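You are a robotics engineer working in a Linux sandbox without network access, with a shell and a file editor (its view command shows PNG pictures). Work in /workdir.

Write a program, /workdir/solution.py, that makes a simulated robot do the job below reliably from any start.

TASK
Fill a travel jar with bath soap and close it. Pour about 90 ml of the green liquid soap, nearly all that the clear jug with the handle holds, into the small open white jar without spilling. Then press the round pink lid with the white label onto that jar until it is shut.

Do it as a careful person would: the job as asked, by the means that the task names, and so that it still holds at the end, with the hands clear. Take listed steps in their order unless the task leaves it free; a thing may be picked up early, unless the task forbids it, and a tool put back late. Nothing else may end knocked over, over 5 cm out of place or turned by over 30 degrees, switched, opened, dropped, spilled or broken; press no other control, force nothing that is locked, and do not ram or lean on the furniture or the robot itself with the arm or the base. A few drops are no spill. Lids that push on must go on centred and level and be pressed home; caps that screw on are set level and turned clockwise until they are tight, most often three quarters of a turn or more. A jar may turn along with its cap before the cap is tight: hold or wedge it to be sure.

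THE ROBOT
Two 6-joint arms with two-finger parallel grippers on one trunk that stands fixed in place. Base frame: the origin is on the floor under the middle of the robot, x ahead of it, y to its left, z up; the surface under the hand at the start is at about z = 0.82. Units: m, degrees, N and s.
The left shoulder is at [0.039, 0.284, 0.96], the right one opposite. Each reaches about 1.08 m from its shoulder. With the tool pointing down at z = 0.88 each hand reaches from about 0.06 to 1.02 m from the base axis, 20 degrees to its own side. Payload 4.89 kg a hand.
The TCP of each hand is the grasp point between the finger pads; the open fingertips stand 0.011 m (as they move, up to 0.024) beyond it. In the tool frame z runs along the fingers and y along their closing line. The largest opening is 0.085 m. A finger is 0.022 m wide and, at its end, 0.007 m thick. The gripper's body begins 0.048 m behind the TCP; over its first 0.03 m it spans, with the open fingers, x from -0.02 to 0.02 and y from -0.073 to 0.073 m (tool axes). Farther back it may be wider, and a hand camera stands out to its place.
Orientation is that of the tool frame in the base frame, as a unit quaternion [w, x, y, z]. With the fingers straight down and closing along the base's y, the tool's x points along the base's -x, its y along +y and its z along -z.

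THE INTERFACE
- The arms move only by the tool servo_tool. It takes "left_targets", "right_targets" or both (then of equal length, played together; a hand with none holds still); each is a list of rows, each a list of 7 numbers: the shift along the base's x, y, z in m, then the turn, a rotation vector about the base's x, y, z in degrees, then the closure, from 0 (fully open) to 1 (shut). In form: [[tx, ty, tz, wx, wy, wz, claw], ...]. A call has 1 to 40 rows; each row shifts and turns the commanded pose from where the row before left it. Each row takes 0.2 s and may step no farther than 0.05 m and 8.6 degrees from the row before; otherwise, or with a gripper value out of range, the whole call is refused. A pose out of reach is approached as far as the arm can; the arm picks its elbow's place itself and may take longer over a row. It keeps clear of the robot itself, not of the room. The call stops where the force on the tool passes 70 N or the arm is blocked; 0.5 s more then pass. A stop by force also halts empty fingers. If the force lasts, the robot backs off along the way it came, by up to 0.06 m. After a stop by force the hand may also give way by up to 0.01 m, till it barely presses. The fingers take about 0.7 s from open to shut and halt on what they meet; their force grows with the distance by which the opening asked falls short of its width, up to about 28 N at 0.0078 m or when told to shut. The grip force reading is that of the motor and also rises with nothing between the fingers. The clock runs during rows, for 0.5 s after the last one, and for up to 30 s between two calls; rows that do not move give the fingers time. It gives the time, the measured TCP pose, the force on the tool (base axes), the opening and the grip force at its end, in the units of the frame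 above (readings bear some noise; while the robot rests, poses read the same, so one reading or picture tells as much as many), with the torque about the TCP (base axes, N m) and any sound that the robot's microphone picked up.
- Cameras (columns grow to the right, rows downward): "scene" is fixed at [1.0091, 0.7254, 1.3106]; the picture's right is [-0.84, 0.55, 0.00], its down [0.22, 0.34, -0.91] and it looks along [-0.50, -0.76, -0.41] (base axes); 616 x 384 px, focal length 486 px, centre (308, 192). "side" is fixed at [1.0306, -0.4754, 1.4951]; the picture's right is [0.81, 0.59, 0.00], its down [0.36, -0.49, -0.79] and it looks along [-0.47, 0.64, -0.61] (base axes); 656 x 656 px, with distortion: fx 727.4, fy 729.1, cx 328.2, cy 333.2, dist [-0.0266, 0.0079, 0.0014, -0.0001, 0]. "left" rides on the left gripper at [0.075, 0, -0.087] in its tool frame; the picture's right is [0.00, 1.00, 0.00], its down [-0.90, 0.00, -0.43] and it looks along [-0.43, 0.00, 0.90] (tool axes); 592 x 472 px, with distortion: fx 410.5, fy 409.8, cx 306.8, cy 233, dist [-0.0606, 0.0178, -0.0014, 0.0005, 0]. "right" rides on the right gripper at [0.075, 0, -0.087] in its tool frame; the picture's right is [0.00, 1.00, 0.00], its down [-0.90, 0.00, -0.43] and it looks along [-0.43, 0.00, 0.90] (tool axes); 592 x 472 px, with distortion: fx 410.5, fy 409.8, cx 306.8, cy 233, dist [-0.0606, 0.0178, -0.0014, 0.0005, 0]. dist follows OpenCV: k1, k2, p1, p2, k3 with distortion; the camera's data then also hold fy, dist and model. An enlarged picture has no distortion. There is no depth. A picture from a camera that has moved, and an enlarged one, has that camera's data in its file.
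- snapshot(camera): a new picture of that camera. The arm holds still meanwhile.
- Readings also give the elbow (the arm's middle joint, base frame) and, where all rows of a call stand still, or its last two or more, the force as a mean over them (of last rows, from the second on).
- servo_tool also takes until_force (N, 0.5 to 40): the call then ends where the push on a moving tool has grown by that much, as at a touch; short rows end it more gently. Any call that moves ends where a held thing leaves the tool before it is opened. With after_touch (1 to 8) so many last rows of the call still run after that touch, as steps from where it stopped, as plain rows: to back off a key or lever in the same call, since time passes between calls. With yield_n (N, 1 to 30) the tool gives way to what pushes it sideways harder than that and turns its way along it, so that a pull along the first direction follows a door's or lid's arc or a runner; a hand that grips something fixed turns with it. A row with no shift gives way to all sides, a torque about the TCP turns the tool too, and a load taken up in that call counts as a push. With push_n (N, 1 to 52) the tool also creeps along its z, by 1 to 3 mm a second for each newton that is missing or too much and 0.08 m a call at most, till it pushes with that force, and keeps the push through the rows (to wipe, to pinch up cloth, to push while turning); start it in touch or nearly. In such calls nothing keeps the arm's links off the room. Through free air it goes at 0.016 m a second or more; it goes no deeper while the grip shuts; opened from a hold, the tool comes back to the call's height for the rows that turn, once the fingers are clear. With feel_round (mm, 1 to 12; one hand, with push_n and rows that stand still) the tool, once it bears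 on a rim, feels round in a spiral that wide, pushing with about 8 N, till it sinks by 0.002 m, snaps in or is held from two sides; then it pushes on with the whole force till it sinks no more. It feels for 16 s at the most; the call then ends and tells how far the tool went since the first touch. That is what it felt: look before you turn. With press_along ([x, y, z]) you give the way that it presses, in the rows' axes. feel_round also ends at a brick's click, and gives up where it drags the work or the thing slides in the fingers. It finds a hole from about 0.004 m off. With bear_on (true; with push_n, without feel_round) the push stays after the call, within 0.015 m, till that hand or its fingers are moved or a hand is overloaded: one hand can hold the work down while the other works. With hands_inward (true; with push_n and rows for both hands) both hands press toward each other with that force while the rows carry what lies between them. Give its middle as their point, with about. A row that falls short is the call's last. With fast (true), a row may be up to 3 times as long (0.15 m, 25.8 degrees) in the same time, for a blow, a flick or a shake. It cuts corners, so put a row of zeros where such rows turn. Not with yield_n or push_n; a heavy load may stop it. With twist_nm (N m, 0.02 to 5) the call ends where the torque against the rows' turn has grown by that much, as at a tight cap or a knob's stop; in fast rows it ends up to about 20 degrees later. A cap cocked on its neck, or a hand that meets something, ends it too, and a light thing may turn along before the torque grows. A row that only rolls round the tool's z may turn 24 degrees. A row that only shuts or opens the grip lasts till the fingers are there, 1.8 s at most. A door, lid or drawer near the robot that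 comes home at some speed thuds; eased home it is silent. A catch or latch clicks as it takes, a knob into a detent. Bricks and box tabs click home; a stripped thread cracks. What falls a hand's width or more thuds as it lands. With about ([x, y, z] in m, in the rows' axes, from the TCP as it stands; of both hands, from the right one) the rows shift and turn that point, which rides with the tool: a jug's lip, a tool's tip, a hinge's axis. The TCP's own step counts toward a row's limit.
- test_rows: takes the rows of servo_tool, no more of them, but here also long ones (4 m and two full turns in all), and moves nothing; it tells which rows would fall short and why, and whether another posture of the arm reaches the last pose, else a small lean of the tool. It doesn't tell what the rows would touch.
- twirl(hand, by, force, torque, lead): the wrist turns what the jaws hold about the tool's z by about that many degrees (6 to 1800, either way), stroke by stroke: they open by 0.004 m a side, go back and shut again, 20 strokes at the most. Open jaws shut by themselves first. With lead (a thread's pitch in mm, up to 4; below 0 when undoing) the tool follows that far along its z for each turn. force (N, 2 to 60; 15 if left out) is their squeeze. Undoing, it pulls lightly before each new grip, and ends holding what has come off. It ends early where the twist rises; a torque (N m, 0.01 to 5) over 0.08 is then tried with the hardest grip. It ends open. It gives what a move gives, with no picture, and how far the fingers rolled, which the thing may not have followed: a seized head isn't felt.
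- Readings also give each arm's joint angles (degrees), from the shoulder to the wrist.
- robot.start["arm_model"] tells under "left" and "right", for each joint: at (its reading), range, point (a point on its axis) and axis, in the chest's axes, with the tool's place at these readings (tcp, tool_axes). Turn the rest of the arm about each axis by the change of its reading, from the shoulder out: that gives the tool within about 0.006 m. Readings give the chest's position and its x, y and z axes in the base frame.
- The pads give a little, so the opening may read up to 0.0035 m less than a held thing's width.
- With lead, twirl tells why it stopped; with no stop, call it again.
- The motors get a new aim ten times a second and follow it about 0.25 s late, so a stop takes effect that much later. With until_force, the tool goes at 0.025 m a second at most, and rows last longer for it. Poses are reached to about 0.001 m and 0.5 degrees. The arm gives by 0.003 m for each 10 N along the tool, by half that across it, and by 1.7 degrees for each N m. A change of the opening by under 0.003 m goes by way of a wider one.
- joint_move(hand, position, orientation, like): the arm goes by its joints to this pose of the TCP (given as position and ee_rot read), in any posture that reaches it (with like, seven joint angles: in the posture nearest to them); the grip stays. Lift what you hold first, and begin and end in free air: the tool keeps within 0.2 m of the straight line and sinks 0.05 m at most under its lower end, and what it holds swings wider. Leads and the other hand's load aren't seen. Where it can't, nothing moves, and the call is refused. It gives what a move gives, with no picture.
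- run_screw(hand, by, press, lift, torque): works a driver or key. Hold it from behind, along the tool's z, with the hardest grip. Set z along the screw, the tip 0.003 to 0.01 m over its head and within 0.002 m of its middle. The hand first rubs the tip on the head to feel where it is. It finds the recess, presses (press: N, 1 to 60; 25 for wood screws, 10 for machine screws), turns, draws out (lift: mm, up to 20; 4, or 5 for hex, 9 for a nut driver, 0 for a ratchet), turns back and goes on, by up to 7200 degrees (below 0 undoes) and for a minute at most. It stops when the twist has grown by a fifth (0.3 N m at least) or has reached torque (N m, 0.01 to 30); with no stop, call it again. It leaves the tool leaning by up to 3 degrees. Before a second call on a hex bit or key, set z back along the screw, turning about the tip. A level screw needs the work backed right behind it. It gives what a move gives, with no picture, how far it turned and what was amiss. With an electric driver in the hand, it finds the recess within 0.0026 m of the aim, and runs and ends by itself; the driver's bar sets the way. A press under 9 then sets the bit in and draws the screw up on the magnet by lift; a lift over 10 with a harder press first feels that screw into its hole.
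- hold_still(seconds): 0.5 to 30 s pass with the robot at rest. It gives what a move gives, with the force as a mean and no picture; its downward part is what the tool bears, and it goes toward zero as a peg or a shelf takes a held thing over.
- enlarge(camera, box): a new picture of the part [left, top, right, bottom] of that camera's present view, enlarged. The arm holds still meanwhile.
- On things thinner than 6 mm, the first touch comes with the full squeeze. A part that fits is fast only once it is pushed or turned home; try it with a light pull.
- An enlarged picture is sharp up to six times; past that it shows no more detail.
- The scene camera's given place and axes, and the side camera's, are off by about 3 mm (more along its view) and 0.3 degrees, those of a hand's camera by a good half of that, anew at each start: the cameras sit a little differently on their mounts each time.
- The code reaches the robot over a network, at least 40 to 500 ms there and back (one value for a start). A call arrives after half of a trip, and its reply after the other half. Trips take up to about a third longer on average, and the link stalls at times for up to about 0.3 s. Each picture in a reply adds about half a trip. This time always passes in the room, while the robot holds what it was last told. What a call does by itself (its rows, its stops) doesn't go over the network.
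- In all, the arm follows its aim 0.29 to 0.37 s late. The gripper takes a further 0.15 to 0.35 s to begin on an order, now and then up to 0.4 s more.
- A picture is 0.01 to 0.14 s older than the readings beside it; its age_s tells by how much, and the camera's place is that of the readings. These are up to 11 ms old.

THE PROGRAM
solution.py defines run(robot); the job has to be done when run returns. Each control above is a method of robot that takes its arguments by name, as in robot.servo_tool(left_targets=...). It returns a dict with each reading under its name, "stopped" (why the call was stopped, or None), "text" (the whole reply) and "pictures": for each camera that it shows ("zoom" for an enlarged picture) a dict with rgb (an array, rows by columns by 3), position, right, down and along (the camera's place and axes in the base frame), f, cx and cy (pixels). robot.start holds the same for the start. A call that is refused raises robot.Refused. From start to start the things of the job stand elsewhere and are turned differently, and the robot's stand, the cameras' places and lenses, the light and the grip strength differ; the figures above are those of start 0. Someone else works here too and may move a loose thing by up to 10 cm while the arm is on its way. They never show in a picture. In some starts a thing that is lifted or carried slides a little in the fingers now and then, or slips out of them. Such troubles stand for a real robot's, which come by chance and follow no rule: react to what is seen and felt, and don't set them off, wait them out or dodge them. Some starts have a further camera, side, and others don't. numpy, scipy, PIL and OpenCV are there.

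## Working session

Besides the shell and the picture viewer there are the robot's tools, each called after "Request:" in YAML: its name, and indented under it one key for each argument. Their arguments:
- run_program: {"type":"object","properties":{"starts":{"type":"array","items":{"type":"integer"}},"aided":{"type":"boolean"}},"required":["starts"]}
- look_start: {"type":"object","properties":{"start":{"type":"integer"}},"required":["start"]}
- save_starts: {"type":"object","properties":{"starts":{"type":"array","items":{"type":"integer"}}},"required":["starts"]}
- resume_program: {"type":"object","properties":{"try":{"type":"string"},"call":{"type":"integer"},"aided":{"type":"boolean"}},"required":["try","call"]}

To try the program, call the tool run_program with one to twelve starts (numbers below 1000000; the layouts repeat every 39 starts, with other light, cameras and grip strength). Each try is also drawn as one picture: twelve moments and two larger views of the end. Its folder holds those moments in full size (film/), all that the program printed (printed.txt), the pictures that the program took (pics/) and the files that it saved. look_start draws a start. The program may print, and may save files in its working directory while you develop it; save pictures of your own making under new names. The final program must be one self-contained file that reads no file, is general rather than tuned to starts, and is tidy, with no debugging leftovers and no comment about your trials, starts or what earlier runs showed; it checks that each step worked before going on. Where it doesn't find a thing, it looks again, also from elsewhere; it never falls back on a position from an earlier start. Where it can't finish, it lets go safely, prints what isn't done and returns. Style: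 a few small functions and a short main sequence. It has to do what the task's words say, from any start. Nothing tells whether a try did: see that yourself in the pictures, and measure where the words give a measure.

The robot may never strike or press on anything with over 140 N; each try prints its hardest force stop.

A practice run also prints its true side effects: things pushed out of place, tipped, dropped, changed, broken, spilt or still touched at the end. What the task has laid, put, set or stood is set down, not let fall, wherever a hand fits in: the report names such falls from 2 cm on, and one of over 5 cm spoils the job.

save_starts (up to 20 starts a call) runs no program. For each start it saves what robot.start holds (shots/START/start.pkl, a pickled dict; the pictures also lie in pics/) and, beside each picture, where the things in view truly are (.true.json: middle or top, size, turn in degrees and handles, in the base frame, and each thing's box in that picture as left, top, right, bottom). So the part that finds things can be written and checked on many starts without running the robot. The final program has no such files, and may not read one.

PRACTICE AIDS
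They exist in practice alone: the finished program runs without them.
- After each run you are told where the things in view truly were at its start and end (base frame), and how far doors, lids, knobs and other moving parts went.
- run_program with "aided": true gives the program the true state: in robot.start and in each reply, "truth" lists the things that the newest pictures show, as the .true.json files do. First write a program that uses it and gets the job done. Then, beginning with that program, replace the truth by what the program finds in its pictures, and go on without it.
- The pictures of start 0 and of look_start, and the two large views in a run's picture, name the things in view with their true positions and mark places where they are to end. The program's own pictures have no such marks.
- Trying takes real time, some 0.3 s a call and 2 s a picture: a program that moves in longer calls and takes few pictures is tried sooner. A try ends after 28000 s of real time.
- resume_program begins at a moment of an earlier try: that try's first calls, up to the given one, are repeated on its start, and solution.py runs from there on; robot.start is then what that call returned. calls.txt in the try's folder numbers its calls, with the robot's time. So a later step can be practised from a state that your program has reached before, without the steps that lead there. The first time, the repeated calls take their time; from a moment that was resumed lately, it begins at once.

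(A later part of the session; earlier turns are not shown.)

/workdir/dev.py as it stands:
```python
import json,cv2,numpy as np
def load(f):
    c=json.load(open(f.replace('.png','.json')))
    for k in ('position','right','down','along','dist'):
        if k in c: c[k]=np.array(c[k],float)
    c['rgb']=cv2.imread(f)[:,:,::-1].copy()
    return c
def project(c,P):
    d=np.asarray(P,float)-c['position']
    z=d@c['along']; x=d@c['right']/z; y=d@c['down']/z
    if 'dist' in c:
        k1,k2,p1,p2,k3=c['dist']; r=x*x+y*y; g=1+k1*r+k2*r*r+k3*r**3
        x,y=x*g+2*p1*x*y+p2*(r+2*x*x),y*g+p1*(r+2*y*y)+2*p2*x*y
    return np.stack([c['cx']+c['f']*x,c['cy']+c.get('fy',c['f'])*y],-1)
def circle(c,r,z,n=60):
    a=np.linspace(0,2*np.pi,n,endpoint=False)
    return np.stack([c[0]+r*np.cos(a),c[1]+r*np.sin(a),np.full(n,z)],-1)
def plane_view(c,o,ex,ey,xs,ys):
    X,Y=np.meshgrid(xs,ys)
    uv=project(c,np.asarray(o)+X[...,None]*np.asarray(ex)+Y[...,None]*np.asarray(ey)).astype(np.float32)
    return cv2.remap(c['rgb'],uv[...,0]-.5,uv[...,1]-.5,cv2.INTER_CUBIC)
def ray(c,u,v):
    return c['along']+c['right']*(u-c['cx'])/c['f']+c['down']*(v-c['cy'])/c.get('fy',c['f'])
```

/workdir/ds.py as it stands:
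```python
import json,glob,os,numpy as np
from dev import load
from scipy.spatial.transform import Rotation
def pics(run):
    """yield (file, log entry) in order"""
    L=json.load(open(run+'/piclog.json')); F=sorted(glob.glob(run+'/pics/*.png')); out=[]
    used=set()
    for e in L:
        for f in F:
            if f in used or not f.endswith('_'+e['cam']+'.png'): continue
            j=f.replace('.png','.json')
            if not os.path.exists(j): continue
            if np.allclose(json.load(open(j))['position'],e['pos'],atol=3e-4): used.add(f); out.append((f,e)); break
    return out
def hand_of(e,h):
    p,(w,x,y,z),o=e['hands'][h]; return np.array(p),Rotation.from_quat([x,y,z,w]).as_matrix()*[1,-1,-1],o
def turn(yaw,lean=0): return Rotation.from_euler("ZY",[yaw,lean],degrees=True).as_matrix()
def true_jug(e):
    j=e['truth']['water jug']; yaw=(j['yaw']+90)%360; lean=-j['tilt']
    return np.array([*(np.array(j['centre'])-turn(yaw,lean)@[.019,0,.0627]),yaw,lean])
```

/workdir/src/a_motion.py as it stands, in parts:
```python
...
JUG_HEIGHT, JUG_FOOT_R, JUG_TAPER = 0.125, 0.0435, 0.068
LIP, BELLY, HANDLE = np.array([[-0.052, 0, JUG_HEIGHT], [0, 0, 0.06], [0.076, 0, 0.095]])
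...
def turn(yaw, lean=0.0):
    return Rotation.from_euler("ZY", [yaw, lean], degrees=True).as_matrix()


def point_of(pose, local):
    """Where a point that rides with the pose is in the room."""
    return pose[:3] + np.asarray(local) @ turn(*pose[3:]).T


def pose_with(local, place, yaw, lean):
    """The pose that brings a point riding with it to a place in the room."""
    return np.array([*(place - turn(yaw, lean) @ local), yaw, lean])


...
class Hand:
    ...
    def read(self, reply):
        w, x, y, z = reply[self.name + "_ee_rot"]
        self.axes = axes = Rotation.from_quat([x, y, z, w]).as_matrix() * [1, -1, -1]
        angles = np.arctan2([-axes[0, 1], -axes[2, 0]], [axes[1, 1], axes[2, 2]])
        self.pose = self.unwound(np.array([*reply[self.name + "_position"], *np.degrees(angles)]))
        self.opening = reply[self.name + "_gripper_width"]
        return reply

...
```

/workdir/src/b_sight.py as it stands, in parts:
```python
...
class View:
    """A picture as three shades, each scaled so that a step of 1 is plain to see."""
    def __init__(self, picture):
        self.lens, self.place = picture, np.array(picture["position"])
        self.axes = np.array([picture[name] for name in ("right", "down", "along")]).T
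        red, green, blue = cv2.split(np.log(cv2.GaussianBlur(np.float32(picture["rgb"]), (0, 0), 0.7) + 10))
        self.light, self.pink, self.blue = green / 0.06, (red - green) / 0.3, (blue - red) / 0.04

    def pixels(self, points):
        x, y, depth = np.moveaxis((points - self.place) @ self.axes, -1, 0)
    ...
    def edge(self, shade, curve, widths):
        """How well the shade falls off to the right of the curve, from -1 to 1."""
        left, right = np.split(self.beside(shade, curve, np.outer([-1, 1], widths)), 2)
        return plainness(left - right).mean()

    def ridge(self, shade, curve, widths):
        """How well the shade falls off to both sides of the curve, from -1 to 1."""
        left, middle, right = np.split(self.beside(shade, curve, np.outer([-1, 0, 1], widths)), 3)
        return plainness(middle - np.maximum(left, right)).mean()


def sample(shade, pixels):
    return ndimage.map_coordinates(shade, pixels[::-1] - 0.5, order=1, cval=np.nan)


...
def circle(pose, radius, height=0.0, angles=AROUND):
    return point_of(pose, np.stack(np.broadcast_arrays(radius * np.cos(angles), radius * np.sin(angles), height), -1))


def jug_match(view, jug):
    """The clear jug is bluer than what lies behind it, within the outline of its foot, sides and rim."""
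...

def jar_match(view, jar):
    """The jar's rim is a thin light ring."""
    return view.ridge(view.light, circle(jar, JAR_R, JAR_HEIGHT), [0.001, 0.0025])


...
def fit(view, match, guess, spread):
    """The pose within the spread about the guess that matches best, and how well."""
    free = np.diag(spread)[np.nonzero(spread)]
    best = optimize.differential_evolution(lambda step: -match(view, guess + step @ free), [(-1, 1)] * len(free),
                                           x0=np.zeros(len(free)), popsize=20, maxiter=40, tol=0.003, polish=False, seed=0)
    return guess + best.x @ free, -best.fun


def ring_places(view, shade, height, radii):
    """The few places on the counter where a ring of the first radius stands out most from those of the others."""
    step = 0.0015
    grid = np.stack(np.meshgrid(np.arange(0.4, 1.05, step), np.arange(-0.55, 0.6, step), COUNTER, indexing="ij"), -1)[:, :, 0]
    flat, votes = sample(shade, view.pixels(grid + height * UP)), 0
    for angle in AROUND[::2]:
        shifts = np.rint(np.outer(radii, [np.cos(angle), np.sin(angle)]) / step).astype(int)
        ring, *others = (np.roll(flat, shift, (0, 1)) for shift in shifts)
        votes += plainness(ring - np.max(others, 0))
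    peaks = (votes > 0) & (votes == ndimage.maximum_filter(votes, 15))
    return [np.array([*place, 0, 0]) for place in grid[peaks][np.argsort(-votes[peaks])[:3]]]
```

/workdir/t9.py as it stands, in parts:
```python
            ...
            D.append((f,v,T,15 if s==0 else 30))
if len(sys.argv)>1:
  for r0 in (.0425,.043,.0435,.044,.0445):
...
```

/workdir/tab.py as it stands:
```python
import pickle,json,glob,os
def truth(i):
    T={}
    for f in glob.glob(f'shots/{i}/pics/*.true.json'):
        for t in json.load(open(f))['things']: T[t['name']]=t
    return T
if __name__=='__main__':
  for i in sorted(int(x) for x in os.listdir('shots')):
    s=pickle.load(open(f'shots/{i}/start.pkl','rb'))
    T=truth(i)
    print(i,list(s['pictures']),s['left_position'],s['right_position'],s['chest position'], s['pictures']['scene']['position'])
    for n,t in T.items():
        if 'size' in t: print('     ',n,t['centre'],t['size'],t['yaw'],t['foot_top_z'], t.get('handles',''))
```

View /workdir/pics/m1.png

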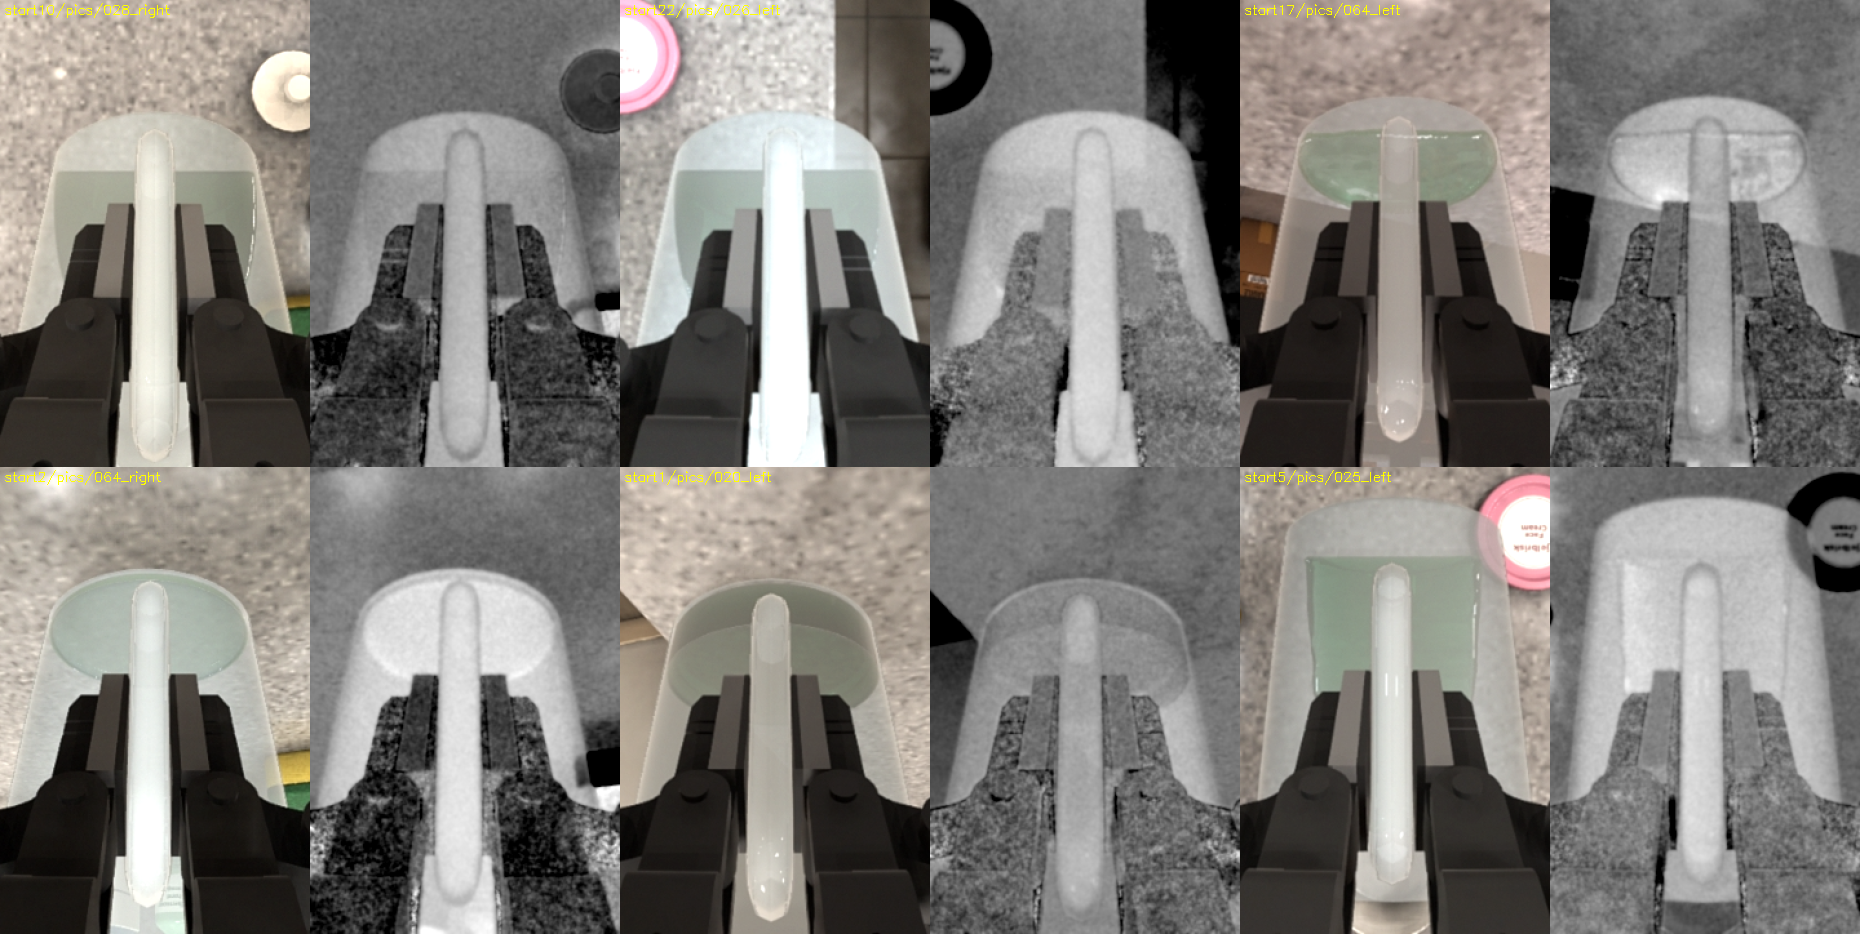

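```bash
cd /workdir && python - <<'E'
s=open('/workdir/src/b_sight.py').read()
s=s.replace("""(blue - red) / 0.04
""","""(blue - red) / 0.04
        self.blue[green < np.percentile(green, 75) - 0.85] = np.nan
""")
s=s.replace('''def jar_match''','''def held_jug_match(view, jug):
    """Seen from the hand that holds it, the handle ends in two rounded bends with a less blue outline."""
    bends = sum(view.ridge(-view.blue, point_of(jug, bend), BW) for bend in BENDS)
    return jug_match(view, jug) + BK * bends


def jar_match''')
old=s[s.index("    best = optimize.diff"):s.index("def ring_places")]
s=s.replace(old,'''
    def mismatch(step):
        return -match(view, guess + step @ free)

    bounds = [(-1, 1)] * len(free)
    rough = optimize.differential_evolution(mismatch, bounds, x0=np.zeros(len(free)), popsize=20, maxiter=30, polish=False, seed=0)
    simplex = rough.x + 0.05 * np.eye(len(free) + 1, len(free))
    best = optimize.minimize(mismatch, rough.x, method="Nelder-Mead", tol=0.002, options={"initial_simplex": simplex})
    return guess + best.x @ free, -best.fun


''')
open('/workdir/src/b_sight.py','w').write(s)
E
cat > t10.py <<'E'
exec(open('t9.py').read().split("if len(sys.argv)")[0])
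# profile of blue along the handle's centre, in jug coordinates, at the ends
import matplotlib; matplotlib.use('Agg'); import matplotlib.pyplot as plt
fig,ax=plt.subplots(2,2,figsize=(14,8))
for f,v,T,sl in D:
    p,sc=fit(v,jug_match,T,[.004,.004,.004,3,0])
    for k,(c,n) in enumerate((([.0775,0,.0415],[.57,0,-.82]),([.074,0,.108],[-.05,0,1]))):
        d=np.arange(-.005,.012,.0002); P=point_of(p,np.array(c)+d[:,None]*np.array(n))
        for r,sh in enumerate((v.blue,v.light)):
            y=np.mean([sample(sh,v.pixels(P+[0,o,0])) for o in (-.001,0,.001)],0); ax[r,k].plot(d*1e3,np.clip(y-y[:10].mean(),-6,6),lw=.7)
plt.savefig('pics/m1.png',dpi=70)
E
python t10.py
```

```text
Traceback (most recent call last):
  File "/workdir/t10.py", line 3, in <module>
    import matplotlib; matplotlib.use('Agg'); import matplotlib.pyplot as plt
    ^^^^^^^^^^^^^^^^^
ModuleNotFoundError: No module named 'matplotlib'
```

View /workdir/pics/m1.png

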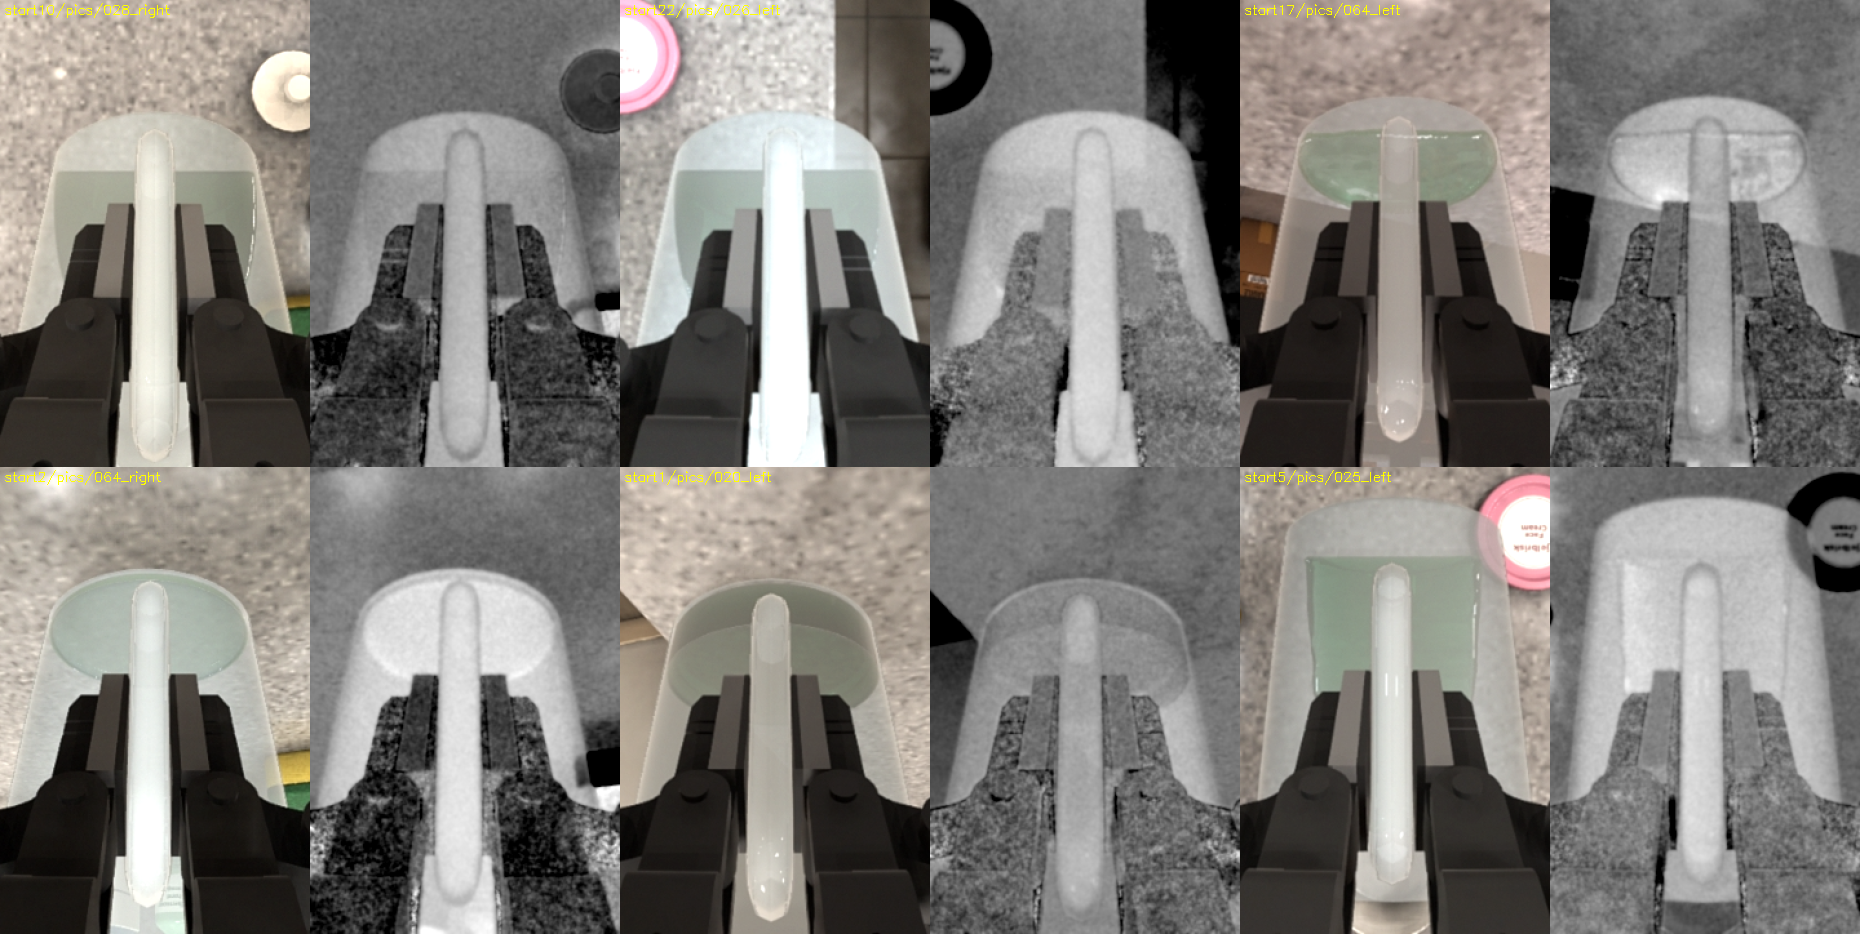

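```bash
cd /workdir && cat > t10.py <<'E'
exec(open('t9.py').read().split("if len(sys.argv)")[0])
O=[[],[]];Y=[[],[]]
for f,v,T,sl in D:
    p,sc=fit(v,jug_match,T,[.004,.004,.004,3,0])
    for k,(c,n) in enumerate((([.0775,0,.0415],[.57,0,-.82]),([.074,0,.108],[-.05,0,1]))):
        d=np.arange(-.004,.012,.0005); P=point_of(p,np.array(c)+d[:,None]*np.array(n))
        y=np.mean([sample(v.blue,v.pixels(P+[0,o,0])) for o in (-.001,0,.001)],0); Y[k].append(y-y[:6].mean())
        O[k].append((round(T[4]),round(d[4:-4][np.argmax(np.nan_to_num(np.minimum(y[:-8],y[8:])-y[4:-4]))]*1e3,1)))
for k in (0,1): print(' '.join(f'{a}:{b}' for a,b in O[k])); print(np.nanmedian(Y[k],0))
E
python t10.py
```

```text
-15:8.5 -15:8.5 -16:-1.5 -20:-1.0 -30:7.5 -31:5.0 -54:6.5 -37:6.0 -30:5.0 -30:5.0 -30:5.5 -30:5.5 -30:6.0 -29:5.0 -30:5.5 -30:5.5 -30:-2.0 -54:5.5 -54:7.0 -38:4.5 -30:5.5 -30:5.0 -36:4.5 -37:5.0 -30:6.5 -30:5.0 -30:0.5 -30:5.0 -30:6.5 -30:6.0 -33:5.5 -33:5.5 -30:5.0 -30:5.5 -30:2.5 -30:4.5
[ 0.  -0.  -0.  -0.   0.   0.   0.   0.   0.   0.   0.  -0.  -0.  -0.1 -0.1 -0.2 -0.4 -0.5 -0.7 -0.7 -0.6 -0.5 -0.2 -0.1 -0.2 -0.1 -0.2 -0.4 -0.9 -1.5 -1.9 -2. ]
-15:0.0 -15:-2.0 -16:-2.0 -20:7.0 -30:6.0 -31:6.0 -54:4.5 -37:6.0 -30:5.5 -30:4.0 -30:4.0 -30:7.0 -30:-1.0 -29:5.5 -30:4.5 -30:-1.0 -30:-0.5 -54:-2.0 -54:4.0 -38:1.5 -30:5.0 -30:4.5 -36:6.5 -37:7.0 -30:-1.0 -30:4.5 -30:7.0 -30:0.0 -30:6.0 -30:5.5 -33:4.5 -33:5.0 -30:-2.0 -30:4.0 -30:5.0 -30:-1.5
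[ 0.  -0.  -0.  -0.  -0.   0.  -0.  -0.1 -0.1 -0.  -0.1 -0.1 -0.1 -0.2 -0.3 -0.4 -0.6 -0.8 -0.9 -0.9 -1.  -0.9 -0.9 -1.  -0.8 -0.5 -0.5 -0.4 -0.3 -0.6 -0.8 -0.7]
```

```bash
cd /workdir && cat > t10.py <<'E'
exec(open('t9.py').read().split("if len(sys.argv)")[0])
from multiprocessing import Pool
JUG_TAPER=.07; JUG_FOOT_R=.0436
HALF=np.radians(np.linspace(-70,70,15))
def caps(r): return [circle(np.array(p),r,0,HALF) for p in ([.0775,0,.0415,0,55],[.074,0,.108,180,-87])]
CE,CR=caps(.0038),caps(.0052)
def mk(ke,kr):
    def m(v,g):
        j=pose_with(G,g[:3],*g[3:]); s=jug_match(v,j)
        if ke: s+=ke*sum(v.edge(v.blue,point_of(j,c),[.0012,.002]) for c in CE)
        if kr: s+=kr*sum(v.ridge(v.nb,point_of(j,c),[.0015,.003]) for c in CR)
        return s
    return m
G=np.array([.083,0,.088])
for f,v,T,sl in D: v.nb=-v.blue
def job(a):
    E=[]
    for f,v,T,sl in D:
        g,sc=fit(v,mk(*a),np.array([-.005,0,-.008,0,-sl-18]),[.015,.005,.015,2,25]); p=pose_with(G,g[:3],*g[3:])
        E.append([p[4]-T[4],np.linalg.norm((point_of(p,LIP)-point_of(T,LIP))[[0,2]])*1e3,sc])
    E=np.array(E); return f'{a}\n lean {E[:,0].round().astype(int)}\n lip {E[:,1].round().astype(int)} sc {E[:,2].min():.2f} {E[:,2].max():.2f}'
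with Pool(2) as P: print(*P.map(job,[(0,0),(.1,0),(0,.1),(.06,.06)]),sep='\n')
E
time python t10.py
```

```text
(0, 0)
 lean [ 1  8  0 -1 -1 -4  0  0  0  1  1  0 -1 -5  0  0  0  0  1 -1 -1  0 -1  0  0 -2 -3  1 -3  0  1 -7  0  0 -1 -2]
 lip [ 3  5  1  3  3 10  4  4  2  4  4  3  1 21  6  2  3  4  0  3  2  4  3  3  2  5 11  3 15  2  4 37  5  4  4  6] sc 0.23 0.55
(0.1, 0)
 lean [ 1  1  2 -1  1 -3  1 12  0  0  7  0  0 -9  0  0  0 -1  1 -1  0  8 -1  0  0 -1 -1 -1  0  0  0  0  0  7  0 -1]
 lip [ 7 19  3  2  4 11  4 19  3  4 10  3  4 30  4  2  6  2  0  2  2 10  3  3  2  5  7  3  2  2  1  2  3 14  3  4] sc 0.35 0.70
(0, 0.1)
 lean [ 3  8 -5 -3  1  0  1  0  1  0  0  0  1 -1  0  0  1  1  1 -1  0  1  0  0  2 -1  0 -1  2  0  0  0  0  0  0  0]
 lip [ 7  6 11  6  5  3  4  3  5  4  4  4  6 12  5  4  8  3  3  2  4  5  1  2  7  4  4 15 10  2  3  2  3  4  3  3] sc 0.21 0.56
(0.06, 0.06)
 lean [ 2  2  3  3  1 -2  1  0  1  0  0  0  1 -7  0  0  1  1  1 -1  0  1 -1  0  1 -1  0 -1  2  0  0 -1  0  0  0 -1]
 lip [12 13  6  5  6  9  4  4  5  4  4  4  6 23  4  3  7  3  1  2  3  4  2  3  6  5  4  3  9  2  1 14  3  4  3  4] sc 0.30 0.64
real	2m9.020s
user	3m30.646s
sys	0m0.305s
```

```bash
cd /workdir && cat > t11.py <<'E'
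exec(open('t10.py').read().split("def job")[0])
def fit2(view, match, guess, spread, **kw):
    free = np.diag(spread)[np.nonzero(spread)]
    best = optimize.differential_evolution(lambda step: -match(view, guess + step @ free), [(-1, 1)] * len(free), x0=np.zeros(len(free)), polish=False, seed=0, **kw)
    return guess + best.x @ free, -best.fun, best.nfev
def job(kw):
    E=[]
    for f,v,T,sl in D:
        m=mk(.05,.07)
        g,sc,n=fit2(v,m,np.array([-.005,0,-.008,0,-sl-18]),[.015,.005,.015,2,25],**kw); p=pose_with(G,g[:3],*g[3:])
        g2,sc2,_=fit2(v,m,np.array([*point_of(T,G),*T[3:]]),[.003,.005,.003,2,1.5],popsize=8,tol=.003,recombination=.95)
        E.append([p[4]-T[4],np.linalg.norm((point_of(p,LIP)-point_of(T,LIP))[[0,2]])*1e3,(sc-sc2)*1e3,n])
    E=np.array(E).round().astype(int); return f'{kw}\n lean {E[:,0]}\n lip {E[:,1]}\n ds {E[:,2]} n {E[:,3].mean():.0f}'
with Pool(2) as P: print(*P.map(job,[dict(popsize=15,tol=.003,recombination=.95),dict(popsize=12,tol=.003,recombination=.95,strategy='randtobest1bin')]),sep='\n')
E
time python t11.py
```

```text
{'popsize': 15, 'tol': 0.003, 'recombination': 0.95}
 lean [ 3  2  3 -2  1 -2  1  0  1  1  0  0  1 -6  0  0  0  1  1 -1 -5  1  0  0  2 -1  0 -1  2  0  0 -8  0 -1  0 -1]
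 lip [ 9 14  6  4  6  9  4  4  5  5  4  4  7 20  5  3  6  3  2  2 19  5  1  3  7  4  4  3 10  2  1 30  3  3  3  4]
 ds [ 13  19  11   0   0   9   1   2   1   1   0   1   4 -12   2   1  22   5   0   0 -56   0   1   0   1   2   1   0  16   2   1 -75   0   0   2   8] n 1740
{'popsize': 12, 'tol': 0.003, 'recombination': 0.95, 'strategy': 'randtobest1bin'}
 lean [ 3  2  3  3  1 -2  1  0  1  0  0  0  1 -6  0  0  0  2  1 -1  0  1  0  0  1 -1  0 -1  2  0  0 -1  0  0  0 -1]
 lip [ 9 13  6  5  6  9  4  4  5  4  4  4  5 19  4  4  6  4  1  2  3  5  1  3  7  4  4  3 10  2  1 14  3  4  3  4]
 ds [ 13  17  11 -12   0  10   1   3   1   1   0   1   5 -12   2   1  21   5   0   0   0   0   1   0   1   2   0   1  16   1   1 -26   0   0   3   7] n 1598
real	1m2.674s
user	1m58.804s
sys	0m0.291s
```

```bash
cd /workdir && cat > t12.py <<'E'
exec(open('t11.py').read().split("def job(kw")[0])
for s in (0,1,2,3,5,7,10,17,22):
    P=[p for p in pics(f'runs/006_start{s}') if p[1]['n']>0]; Z=[i for i,p in enumerate(P) if p[1]['cam']=='zoom']
    out=f'{s:2}'
    for k in (Z[1]-1,Z[1],Z[3]):
        f,e=P[k]; h='left' if e['hands']['left'][2]<.02 else 'right'
        v=View(load(f)); p,A,_=hand_of(e,h); v.place=(v.place-p)@A; v.axes=A.T@v.axes
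        j=true_jug(e); B=A.T@turn(*j[3:]); T=np.array([*((j[:3]-p)@A),0,np.degrees(np.arctan2(-B[2,0],B[2,2]))]); sl=15 if s==0 else 30
        g,sc,n=fit2(v,mk(0,0),np.array([-.005,0,-.008,0,-sl-18]),[.02,0,.02,0,25],popsize=15,tol=.003,recombination=.95,strategy='randtobest1bin'); p=pose_with(G,g[:3],*g[3:])
        out+=f' | {sc:.2f} err {p[4]-T[4]:4.1f} lip {A@(point_of(p,LIP)-point_of(T,LIP))*1e3} n={n}'
    print(out)
E
python t12.py
```

```text
 0 | 0.61 err  0.4 lip [-0.1  2.6  1.5] n=855 | 0.62 err  0.9 lip [-0.1  4.   3.3] n=1035 | 0.66 err  1.2 lip [-0.1  4.4  1.9] n=990
 1 | 0.58 err -1.0 lip [-0.2  0.1 -3.3] n=765 | 0.61 err -1.0 lip [-0.2 -0.1 -3.2] n=945 | 0.44 err -1.9 lip [ 0.2 -1.2 -5. ] n=675
 2 | 0.50 err  1.1 lip [ 1.4  1.5 -1. ] n=810 | 0.56 err  0.7 lip [ 1.4  1.6 -1.3] n=945 | 0.43 err  0.5 lip [ 0.7  1.3 -2.9] n=1485
 3 | 0.68 err  0.2 lip [-0.   1.3  2. ] n=855 | 0.69 err -0.4 lip [-0.   1.   0.8] n=900 | 0.71 err -0.9 lip [-0.4  0.1  0.5] n=990
 5 | 0.46 err -1.9 lip [ 0.1 -0.9  6.6] n=900 | 0.39 err -3.3 lip [ 0.2 -2.  10. ] n=1260 | 0.44 err -0.5 lip [ 0.2 -0.8  8. ] n=765
 7 | 0.55 err -0.6 lip [ 0.4  4.2 -0.4] n=855 | 0.59 err -0.2 lip [-0.6  3.9  0.6] n=990 | 0.55 err  0.1 lip [-0.   4.9  0.3] n=1080
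10 | 0.27 err -1.2 lip [-0.2 -1.5 -5.2] n=1080 | 0.42 err  0.1 lip [-0.2  0.5 -0.3] n=1215 | 0.61 err -0.1 lip [-0.1 -0.8 -0.3] n=1125
17 | 0.69 err -0.1 lip [-0.2  4.1 -1.9] n=900 | 0.74 err -0.3 lip [-0.2  3.8 -2.3] n=990 | 0.71 err -0.0 lip [-0.2  4.1 -2.6] n=900
22 | 0.61 err  0.0 lip [-0.5  0.9 -3.9] n=900 | 0.63 err -0.4 lip [-0.5  0.6 -4.1] n=990 | 0.69 err  0.1 lip [-0.6  0.9 -4.2] n=945
```

```bash
cd /workdir && for s in 0 2 3 7 10 17 22; do echo -n "$s: "; awk '/^#.*servo/{match($0,/t=[0-9.]+/); t=substr($0,RSTART+2,RLENGTH-2)} /^POUR/{printf "%s@%s,%s  ", $3,$2,t}' runs/006_start$s/printed.txt; echo; done; cat t5.py | head -30; python - <<'E'
import pickle
s=pickle.load(open('/workdir/shots/0/start.pkl','rb'))
m=s['arm_model']['left']; print({k:v for k,v in m.items() if k!='joints'} if isinstance(m,dict) else m); 
E
```

```text
0: 0.0@76.0,42.8  52.8@80.0,47.5  76.6@83.1,51.8  85.0@84.2,55.1  89.8@84.9,58.3  @93.192,64.1  
2: 0.0@76.0,50.0  51.2@80.0,55.1  75.8@83.2,59.7  85.0@84.4,63.5  90.0@85.1,66.8  @93.192,73.1  
3: 0.0@76.0,53.8  0.0@80.0,59.5  64.9@84.0,65.5  68.6@86.1,70.3  68.6@87.9,75.1  68.6@89.6,79.8  92.9@91.4,84.4  @96.62399999999998,91.9  
7: 57.8@76.0,41.6  62.3@78.7,45.8  62.3@81.0,49.5  89.0@83.3,53.4  @92.136,58.7  
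10: 0.0@76.0,50.0  0.0@80.0,54.8  65.7@84.0,59.4  81.0@86.0,62.9  83.4@86.8,66.0  83.7@87.5,69.1  83.7@88.2,72.2  83.4@88.9,75.1  83.4@89.6,78.0  83.7@90.3,81.1  83.7@91.0,84.1  91.3@91.7,87.2  @97.67999999999999,93.2  
17: 0.0@76.0,55.1  64.7@80.0,60.4  78.1@82.1,64.8  87.9@83.1,68.8  89.8@83.8,72.3  @90.816,78.5  
22: 0.0@76.0,38.2  0.0@80.0,42.7  63.9@84.0,47.5  80.5@86.2,51.2  84.5@87.0,54.0  84.5@87.7,57.0  84.2@88.4,59.8  84.2@89.1,62.9  84.2@89.8,65.7  84.2@90.5,68.8  84.2@91.2,71.6  84.2@91.9,74.4  92.9@92.6,77.5  @97.152,83.5  
exec(open('src/a_motion.py').read()+open('src/c_plan.py').read())
import pickle,types,time
from tab import truth
rb=types.SimpleNamespace(start=pickle.load(open('shots/0/start.pkl','rb')))
hands=(Hand(rb,'left'),Hand(rb,'right')); print(hands[0].pose,hands[1].pose,hands[0].swing(hands[0].pose),hands[0].forearm_end(hands[0].pose),hands[1].forearm_end(hands[1].pose))
L=[]
for i in range(27):
    T=truth(i); j=T['water jug']; hd=(j['yaw']+90)%360
    jug=pose_with([.019,0,0],np.array([*j['centre'][:2],.82]),hd,0)
    jar=np.array([*T['face cream jar']['centre'][:2],.869]); t=time.time()
    L.append((jug,jar))
    p=plan_pour(hands,jug,jar)
    print(i,jug.round(2),jar,p and (p.hand.name,p.slant,p.heading,p.lookout.round(2)),round(time.time()-t,2))
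{'at': [8.59, -0.48, 0.0, 80.9, 80.43, 90.0, 8.59], 'range': [[-170.0, 170.0], [-95.0, 112.0], [0.0, 0.0], [2.0, 164.0], [-66.0, 273.0], [-170.0, 170.0], [-175.0, 175.0]], 'point': [[0.06, 0.42, 0.0], [0.0394, 0.2835, 0.0], [0.0394, 0.2835, 0.0], [0.0554, 0.4136, 0.425], [0.4376, 0.3559, 0.4902], [0.4187, 0.2303, 0.4902], [0.5176, 0.2153, 0.3902]], 'axis': [[0.0, 0.0, -1.0], [0.1494, 0.9888, 0.0], [0.0, 0.0, 0.0], [0.1494, 0.9888, 0.0], [-0.1494, -0.9888, 0.0], [0.9888, -0.1494, 0.0001], [0.0, 0.0001, 1.0]], 'slides': [False, False, False, False, False, False, False], 'tcp': [0.5176, 0.2153, 0.2481], 'tool_axes': [[-1.0, 0.0, 0.0], [0.0, 1.0, -0.0001], [0.0, -0.0001, -1.0]]}
```

```bash
cd /workdir && python - <<'E'
from tab import truth
from ds import *
np.set_printoptions(precision=2,suppress=True,linewidth=200)
C={}
for i in range(27):
    T=truth(i); j=true_jug({'truth':T}); l=np.array(T['lid']['centre'][:2]); a=np.array(T['face cream jar']['centre'][:2])
    print(i,l,'jug',j[:2]-l,int(j[3]),'jar',a-l,'d',round(np.linalg.norm(a-j[:2]),2),end=' | ' if i%2==0 else '\n')
    for n,t in T.items():
        if 'size' in t and n not in('water jug','lid','face cream jar'): C.setdefault(n,[]).append([*(np.array(t['centre'][:2])-l),*t['size'],t['yaw']])
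print()
for n,v in C.items(): print(n,len(v),np.mean(v,0),np.ptp(v,0)[[0,1,5]])
E
```

```text
0 [ 0.75 -0.18] jug [-0.04  0.48] 336 jar [-0.    0.15] d 0.33 | 1 [ 0.7  -0.18] jug [-0.08  0.39] 71 jar [0.04 0.13] d 0.29
2 [ 0.75 -0.18] jug [-0.04  0.17] 165 jar [ 0.14 -0.08] d 0.31 | 3 [ 0.7  -0.13] jug [-0.06  0.53] 71 jar [-0.08  0.12] d 0.42
4 [ 0.7  -0.18] jug [-0.02  0.45] 179 jar [0.07 0.15] d 0.31 | 5 [ 0.7  -0.18] jug [-0.08  0.31] 285 jar [0.09 0.19] d 0.21
6 [ 0.7  -0.18] jug [-0.03  0.44] 215 jar [-0.06  0.24] d 0.2 | 7 [ 0.75 -0.18] jug [-0.02  0.55] 157 jar [0.02 0.36] d 0.2
8 [ 0.75 -0.13] jug [-0.02  0.41] 167 jar [ 0.12 -0.1 ] d 0.52 | 9 [ 0.65 -0.13] jug [0.   0.38] 188 jar [-0.08  0.24] d 0.16
10 [ 0.65 -0.23] jug [-0.04  0.18] 279 jar [0.09 0.22] d 0.14 | 11 [ 0.65 -0.13] jug [-0.04  0.51] 152 jar [0.04 0.18] d 0.34
12 [ 0.75 -0.23] jug [-0.03  0.41] 147 jar [-0.09  0.17] d 0.24 | 13 [ 0.65 -0.18] jug [-0.05  0.38] 293 jar [0.09 0.19] d 0.24
14 [ 0.7  -0.23] jug [-0.07  0.45] 300 jar [0.04 0.21] d 0.26 | 15 [ 0.7  -0.18] jug [-0.08  0.26] 348 jar [0.1  0.26] d 0.18
16 [ 0.75 -0.18] jug [-0.06  0.28] 111 jar [0.05 0.22] d 0.13 | 17 [ 0.7  -0.13] jug [-0.05  0.49] 26 jar [-0.06  0.28] d 0.21
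18 [ 0.65 -0.23] jug [-0.01  0.4 ] 140 jar [-0.01  0.22] d 0.18 | 19 [ 0.7  -0.18] jug [-0.05  0.36] 184 jar [-0.04  0.17] d 0.18
20 [ 0.65 -0.18] jug [-0.04  0.42] 253 jar [0.04 0.13] d 0.31 | 21 [ 0.75 -0.18] jug [-0.05  0.17] 241 jar [0.05 0.29] d 0.16
22 [ 0.65 -0.18] jug [0.01 0.35] 176 jar [-0.09  0.2 ] d 0.18 | 23 [ 0.65 -0.13] jug [0.07 0.35] 90 jar [-0.05  0.3 ] d 0.13
24 [ 0.7  -0.18] jug [-0.04  0.49] 134 jar [0.1 0.1] d 0.41 | 25 [ 0.65 -0.18] jug [-0.01  0.34] 131 jar [0.04 0.11] d 0.24
26 [ 0.65 -0.13] jug [-0.08  0.28] 20 jar [0.08 0.24] d 0.17 | 
gold ring 7 [0.19 0.05 0.02 0.02 0.01 0.  ] [0. 0. 0.]
sink stopper 11 [0.17 0.4  0.05 0.05 0.03 0.  ] [0. 0. 0.]
silver bangle 4 [ 0.2  -0.19  0.07  0.07  0.01  0.  ] [0. 0. 0.]
powder brush 3 [0.19 0.68 0.05 0.05 0.14 0.  ] [0. 0. 0.]
hair dryer 3 [  0.21   0.49   0.19   0.21   0.08 150.  ] [0. 0. 0.]
tumbler 1 [0.2  0.8  0.08 0.08 0.09 0.  ] [0. 0. 0.]
jewelry cleaner 1 [  0.31  -0.04   0.18   0.19   0.1  -90.  ] [0. 0. 0.]
```

```bash
cd /workdir && for s in 0 1 2 3 5 10 17 22; do echo -n "$s: "; grep -E '^#.*servo right \[play<follow\] .*w=0.07' runs/006_start$s/printed.txt | sed -E 's/q=\[[^]]*\]//' | cut -c30-330; done; grep -E 'heard|touch' runs/00[45]_start9/printed.txt | sed -E 's/q=\[[^]]*\]//' | cut -c28-380;  grep -h -E '\[play<follow\] .*w=0.0(09|10).*(push|touch)' runs/006_start{5,7}/printed.txt | cut -c1-300
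```

```text
0:  t=106.3 p=[0.7525, -0.0309, 0.8894] w=0.0721 F=[0.7, 0.3, 1.5]  ['stopped in row 18 (right hand): the force on the tool changed by as much as was asked; the commanded pose now '] | lid ([0.752, -0.031, 0.874], 0.0, 2) in right [  0.5  -0.  -15.4] lean -0.1
1:  t=159.2 p=[0.7494, -0.0455, 0.89] w=0.071 F=[0.3, 0.4, 2.4]  ['stopped in row 19 (right hand): the force on the tool changed by as much as was asked; the commanded pose now '] | lid ([0.749, -0.046, 0.873], 11.0, 2) in right [  0.5   0.4 -17. ] lean 0.5
2:  t=120.9 p=[0.8889, -0.2635, 0.8844] w=0.0719 F=[0.8, 1.5, 2.5]  ['heard: snap', 'stopped in row 24 (right hand): the force on the tool changed by as much as was asked; the commanded pose now '] | jar ([0.89, -0.263, 0.845], -89.0, 0) in right [ -0.7  -0.5 -39.4] lean 0.6 | lid ([0.89, -0.263, 0.868]
3:  t=147.5 p=[0.6247, -0.0164, 0.8893] w=0.0721 F=[-0.4, 1.5, 2.2]  ['stopped in row 18 (right hand): the force on the tool changed by as much as was asked; the commanded pose now '] | jar ([0.622, -0.015, 0.845], 176.0, 0) in right [  2.4  -1.1 -44.3] lean -0.3 | lid ([0.624, -0.016, 0.873], 0.0, 7) i
5:  t=107.7 p=[0.7893, 0.0128, 0.8846] w=0.0716 F=[-0.6, -1.0, 3.4]  ['heard: snap', 'stopped in row 22 (right hand): the force on the tool changed by as much as was asked; the commanded pose now '] | jar ([0.79, 0.013, 0.845], 2.0, 0) in right [ -0.6  -0.1 -39.6] lean 0.1 | lid ([0.79, 0.013, 0.868], 5
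10:  t=139.7 p=[0.7351, -0.0158, 0.8877] w=0.0719 F=[0.3, 0.3, 1.1]  ['stopped in row 17 (right hand): the force on the tool changed by as much as was asked; the commanded pose now '] | jar ([0.739, -0.016, 0.845], -1.0, 0) in right [ -3.6   0.5 -42.7] lean 0.3 | lid ([0.734, -0.016, 0.872], 1.0, 8) in r
17:  t=134.7 p=[0.6417, 0.1554, 0.8895] w=0.0721 F=[-0.5, 0.3, 1.0]  ['stopped in row 20 (right hand): the force on the tool changed by as much as was asked; the commanded pose now '] | lid ([0.641, 0.155, 0.874], 0.0, 0) in right [  0.8   0.3 -15.5] lean 0.5
22:  t=122.6 p=[0.5538, 0.0182, 0.8873] w=0.0721 F=[-0.2, 1.2, 3.2]  ['stopped in row 18 (right hand): the force on the tool changed by as much as was asked; the commanded pose now '] | lid ([0.553, 0.018, 0.872], -1.0, 6) in right [  0.9   0.2 -15.3] lean 0.2
:  t 904.4 right [0.5748 0.1152 0.8836] w 0.0718 F [0.0, -0.4, 0.0] [-0.92, -0.29, 8.55] Tq [-0.02, -0.02, -0.01] ff 26.6 [35.7, 39.9, 0.0, 74.2, 114.1, 89.9, 35.7] ['heard: snap']
```

```bash
cd /workdir && cat > t13.py <<'E'
from ds import pics,true_jug,load,hand_of
exec(open('src/a_motion.py').read()+open('src/b_sight.py').read())
np.set_printoptions(precision=1,suppress=True,linewidth=200)
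def fit(view, match, guess, spread):
    free = np.diag(spread)[np.nonzero(spread)]
    best = optimize.differential_evolution(lambda step: -match(view, guess + step @ free), [(-1, 1)] * len(free), x0=np.zeros(len(free)), polish=False, seed=0,popsize=15,tol=.003,recombination=.95,strategy='randtobest1bin')
    return guess + best.x @ free, -best.fun
RL=[];RJ=[]
for s in (0,1,2,3,5,10,17,22):
    P=[p for p in pics(f'runs/006_start{s}') if p[1]['cam']=='right']
    k=[i for i,p in enumerate(P) if .06<p[1]['hands']['right'][2]<.08][0]
    out=f'{s:2}'
    # radii from pictures at two heights
    for i in (k-2,k):
        f,e=P[i]; v=View(load(f)); L=np.array([*e['truth']['lid']['centre'][:2],.82,180,0]); p,q=fit(v,lid_match,L,[.01,.01,.015,0,0]); out+=f' lid{(p-L)[:3]*1e3} {q:.2f}'
    f,e=P[k+2]; v=View(load(f)); L=np.array([*e['truth']['lid']['centre'],180,0])-[0,0,.005,0,0]; J=np.array([*e['truth']['face cream jar']['centre'][:2],.82,180,0])
    p,q=fit(v,lid_match,L,[.01,.008,.01,0,15]); j,r=fit(v,jar_match,J,[.006,.006,.008,0,0])
    print(out,'| held',(p-L)[:3]*1e3,round(p[4],1),f'{q:.2f} jar',(j-J)[:3]*1e3,f'{r:.2f} rel',((p-L)-(j-J))[:3]*1e3)
E
python t13.py
```

```text
 0 lid[ 1.9  0.2 -4.8] 0.66 lid[ 2.4  0.1 -4.2] 0.74 | held [ 2.4 -0.2 -4.3] 0.3 0.78 jar [ 1.6  0.  -3.5] 0.95 rel [ 0.8 -0.2 -0.8]
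 1 lid[-0.5 -0.4 -3.1] 0.68 lid[ 0.   0.7 -3.1] 0.73 | held [ 0.4  0.6 -2.8] -0.2 0.75 jar [-0.3 -0.3 -3.6] 0.84 rel [0.8 0.9 0.7]
 2 lid[ 0.  -2.1 -1.9] 0.65 lid[ 0.2 -2.3 -1.8] 0.72 | held [ 0.8 -2.2 -1.8] 0.5 0.77 jar [ 0.1 -1.7 -1.1] 0.91 rel [ 0.7 -0.5 -0.8]
 3 lid[-0.  -0.2  0.1] 0.66 lid[ 0.2 -1.2 -0.1] 0.73 | held [ 0.6 -1.3  0. ] -0.0 0.76 jar [-0.2 -0.6  0.4] 0.95 rel [ 0.9 -0.7 -0.4]
 5 lid[ 2.2 -0.1 -0.9] 0.65 lid[ 1.4 -0.6 -0.8] 0.73 | held [ 1.2 -0.8 -0.9] 0.1 0.76 jar [ 1.5 -0.4 -1.4] 0.93 rel [-0.3 -0.4  0.5]
10 lid[-0.1 -0.  -4.4] 0.66 lid[ 0.8 -0.2 -4.4] 0.73 | held [ 1.1 -1.1 -4.7] -0.2 0.77 jar [-0.1 -0.  -4.4] 0.94 rel [ 1.2 -1.1 -0.2]
17 lid[-1.8  2.6 -1.4] 0.71 lid[-0.8  2.7 -1.9] 0.73 | held [-1.2  2.8 -1.8] -0.2 0.74 jar [-1.7  2.3 -1.8] 0.86 rel [ 0.5  0.5 -0.1]
22 lid[-2.8  0.6 -2.6] 0.65 lid[-2.2  0.8 -3. ] 0.74 | held [-2.   0.1 -2.8] 0.1 0.76 jar [-3.3  0.6 -2.1] 0.93 rel [ 1.3 -0.5 -0.7]
```

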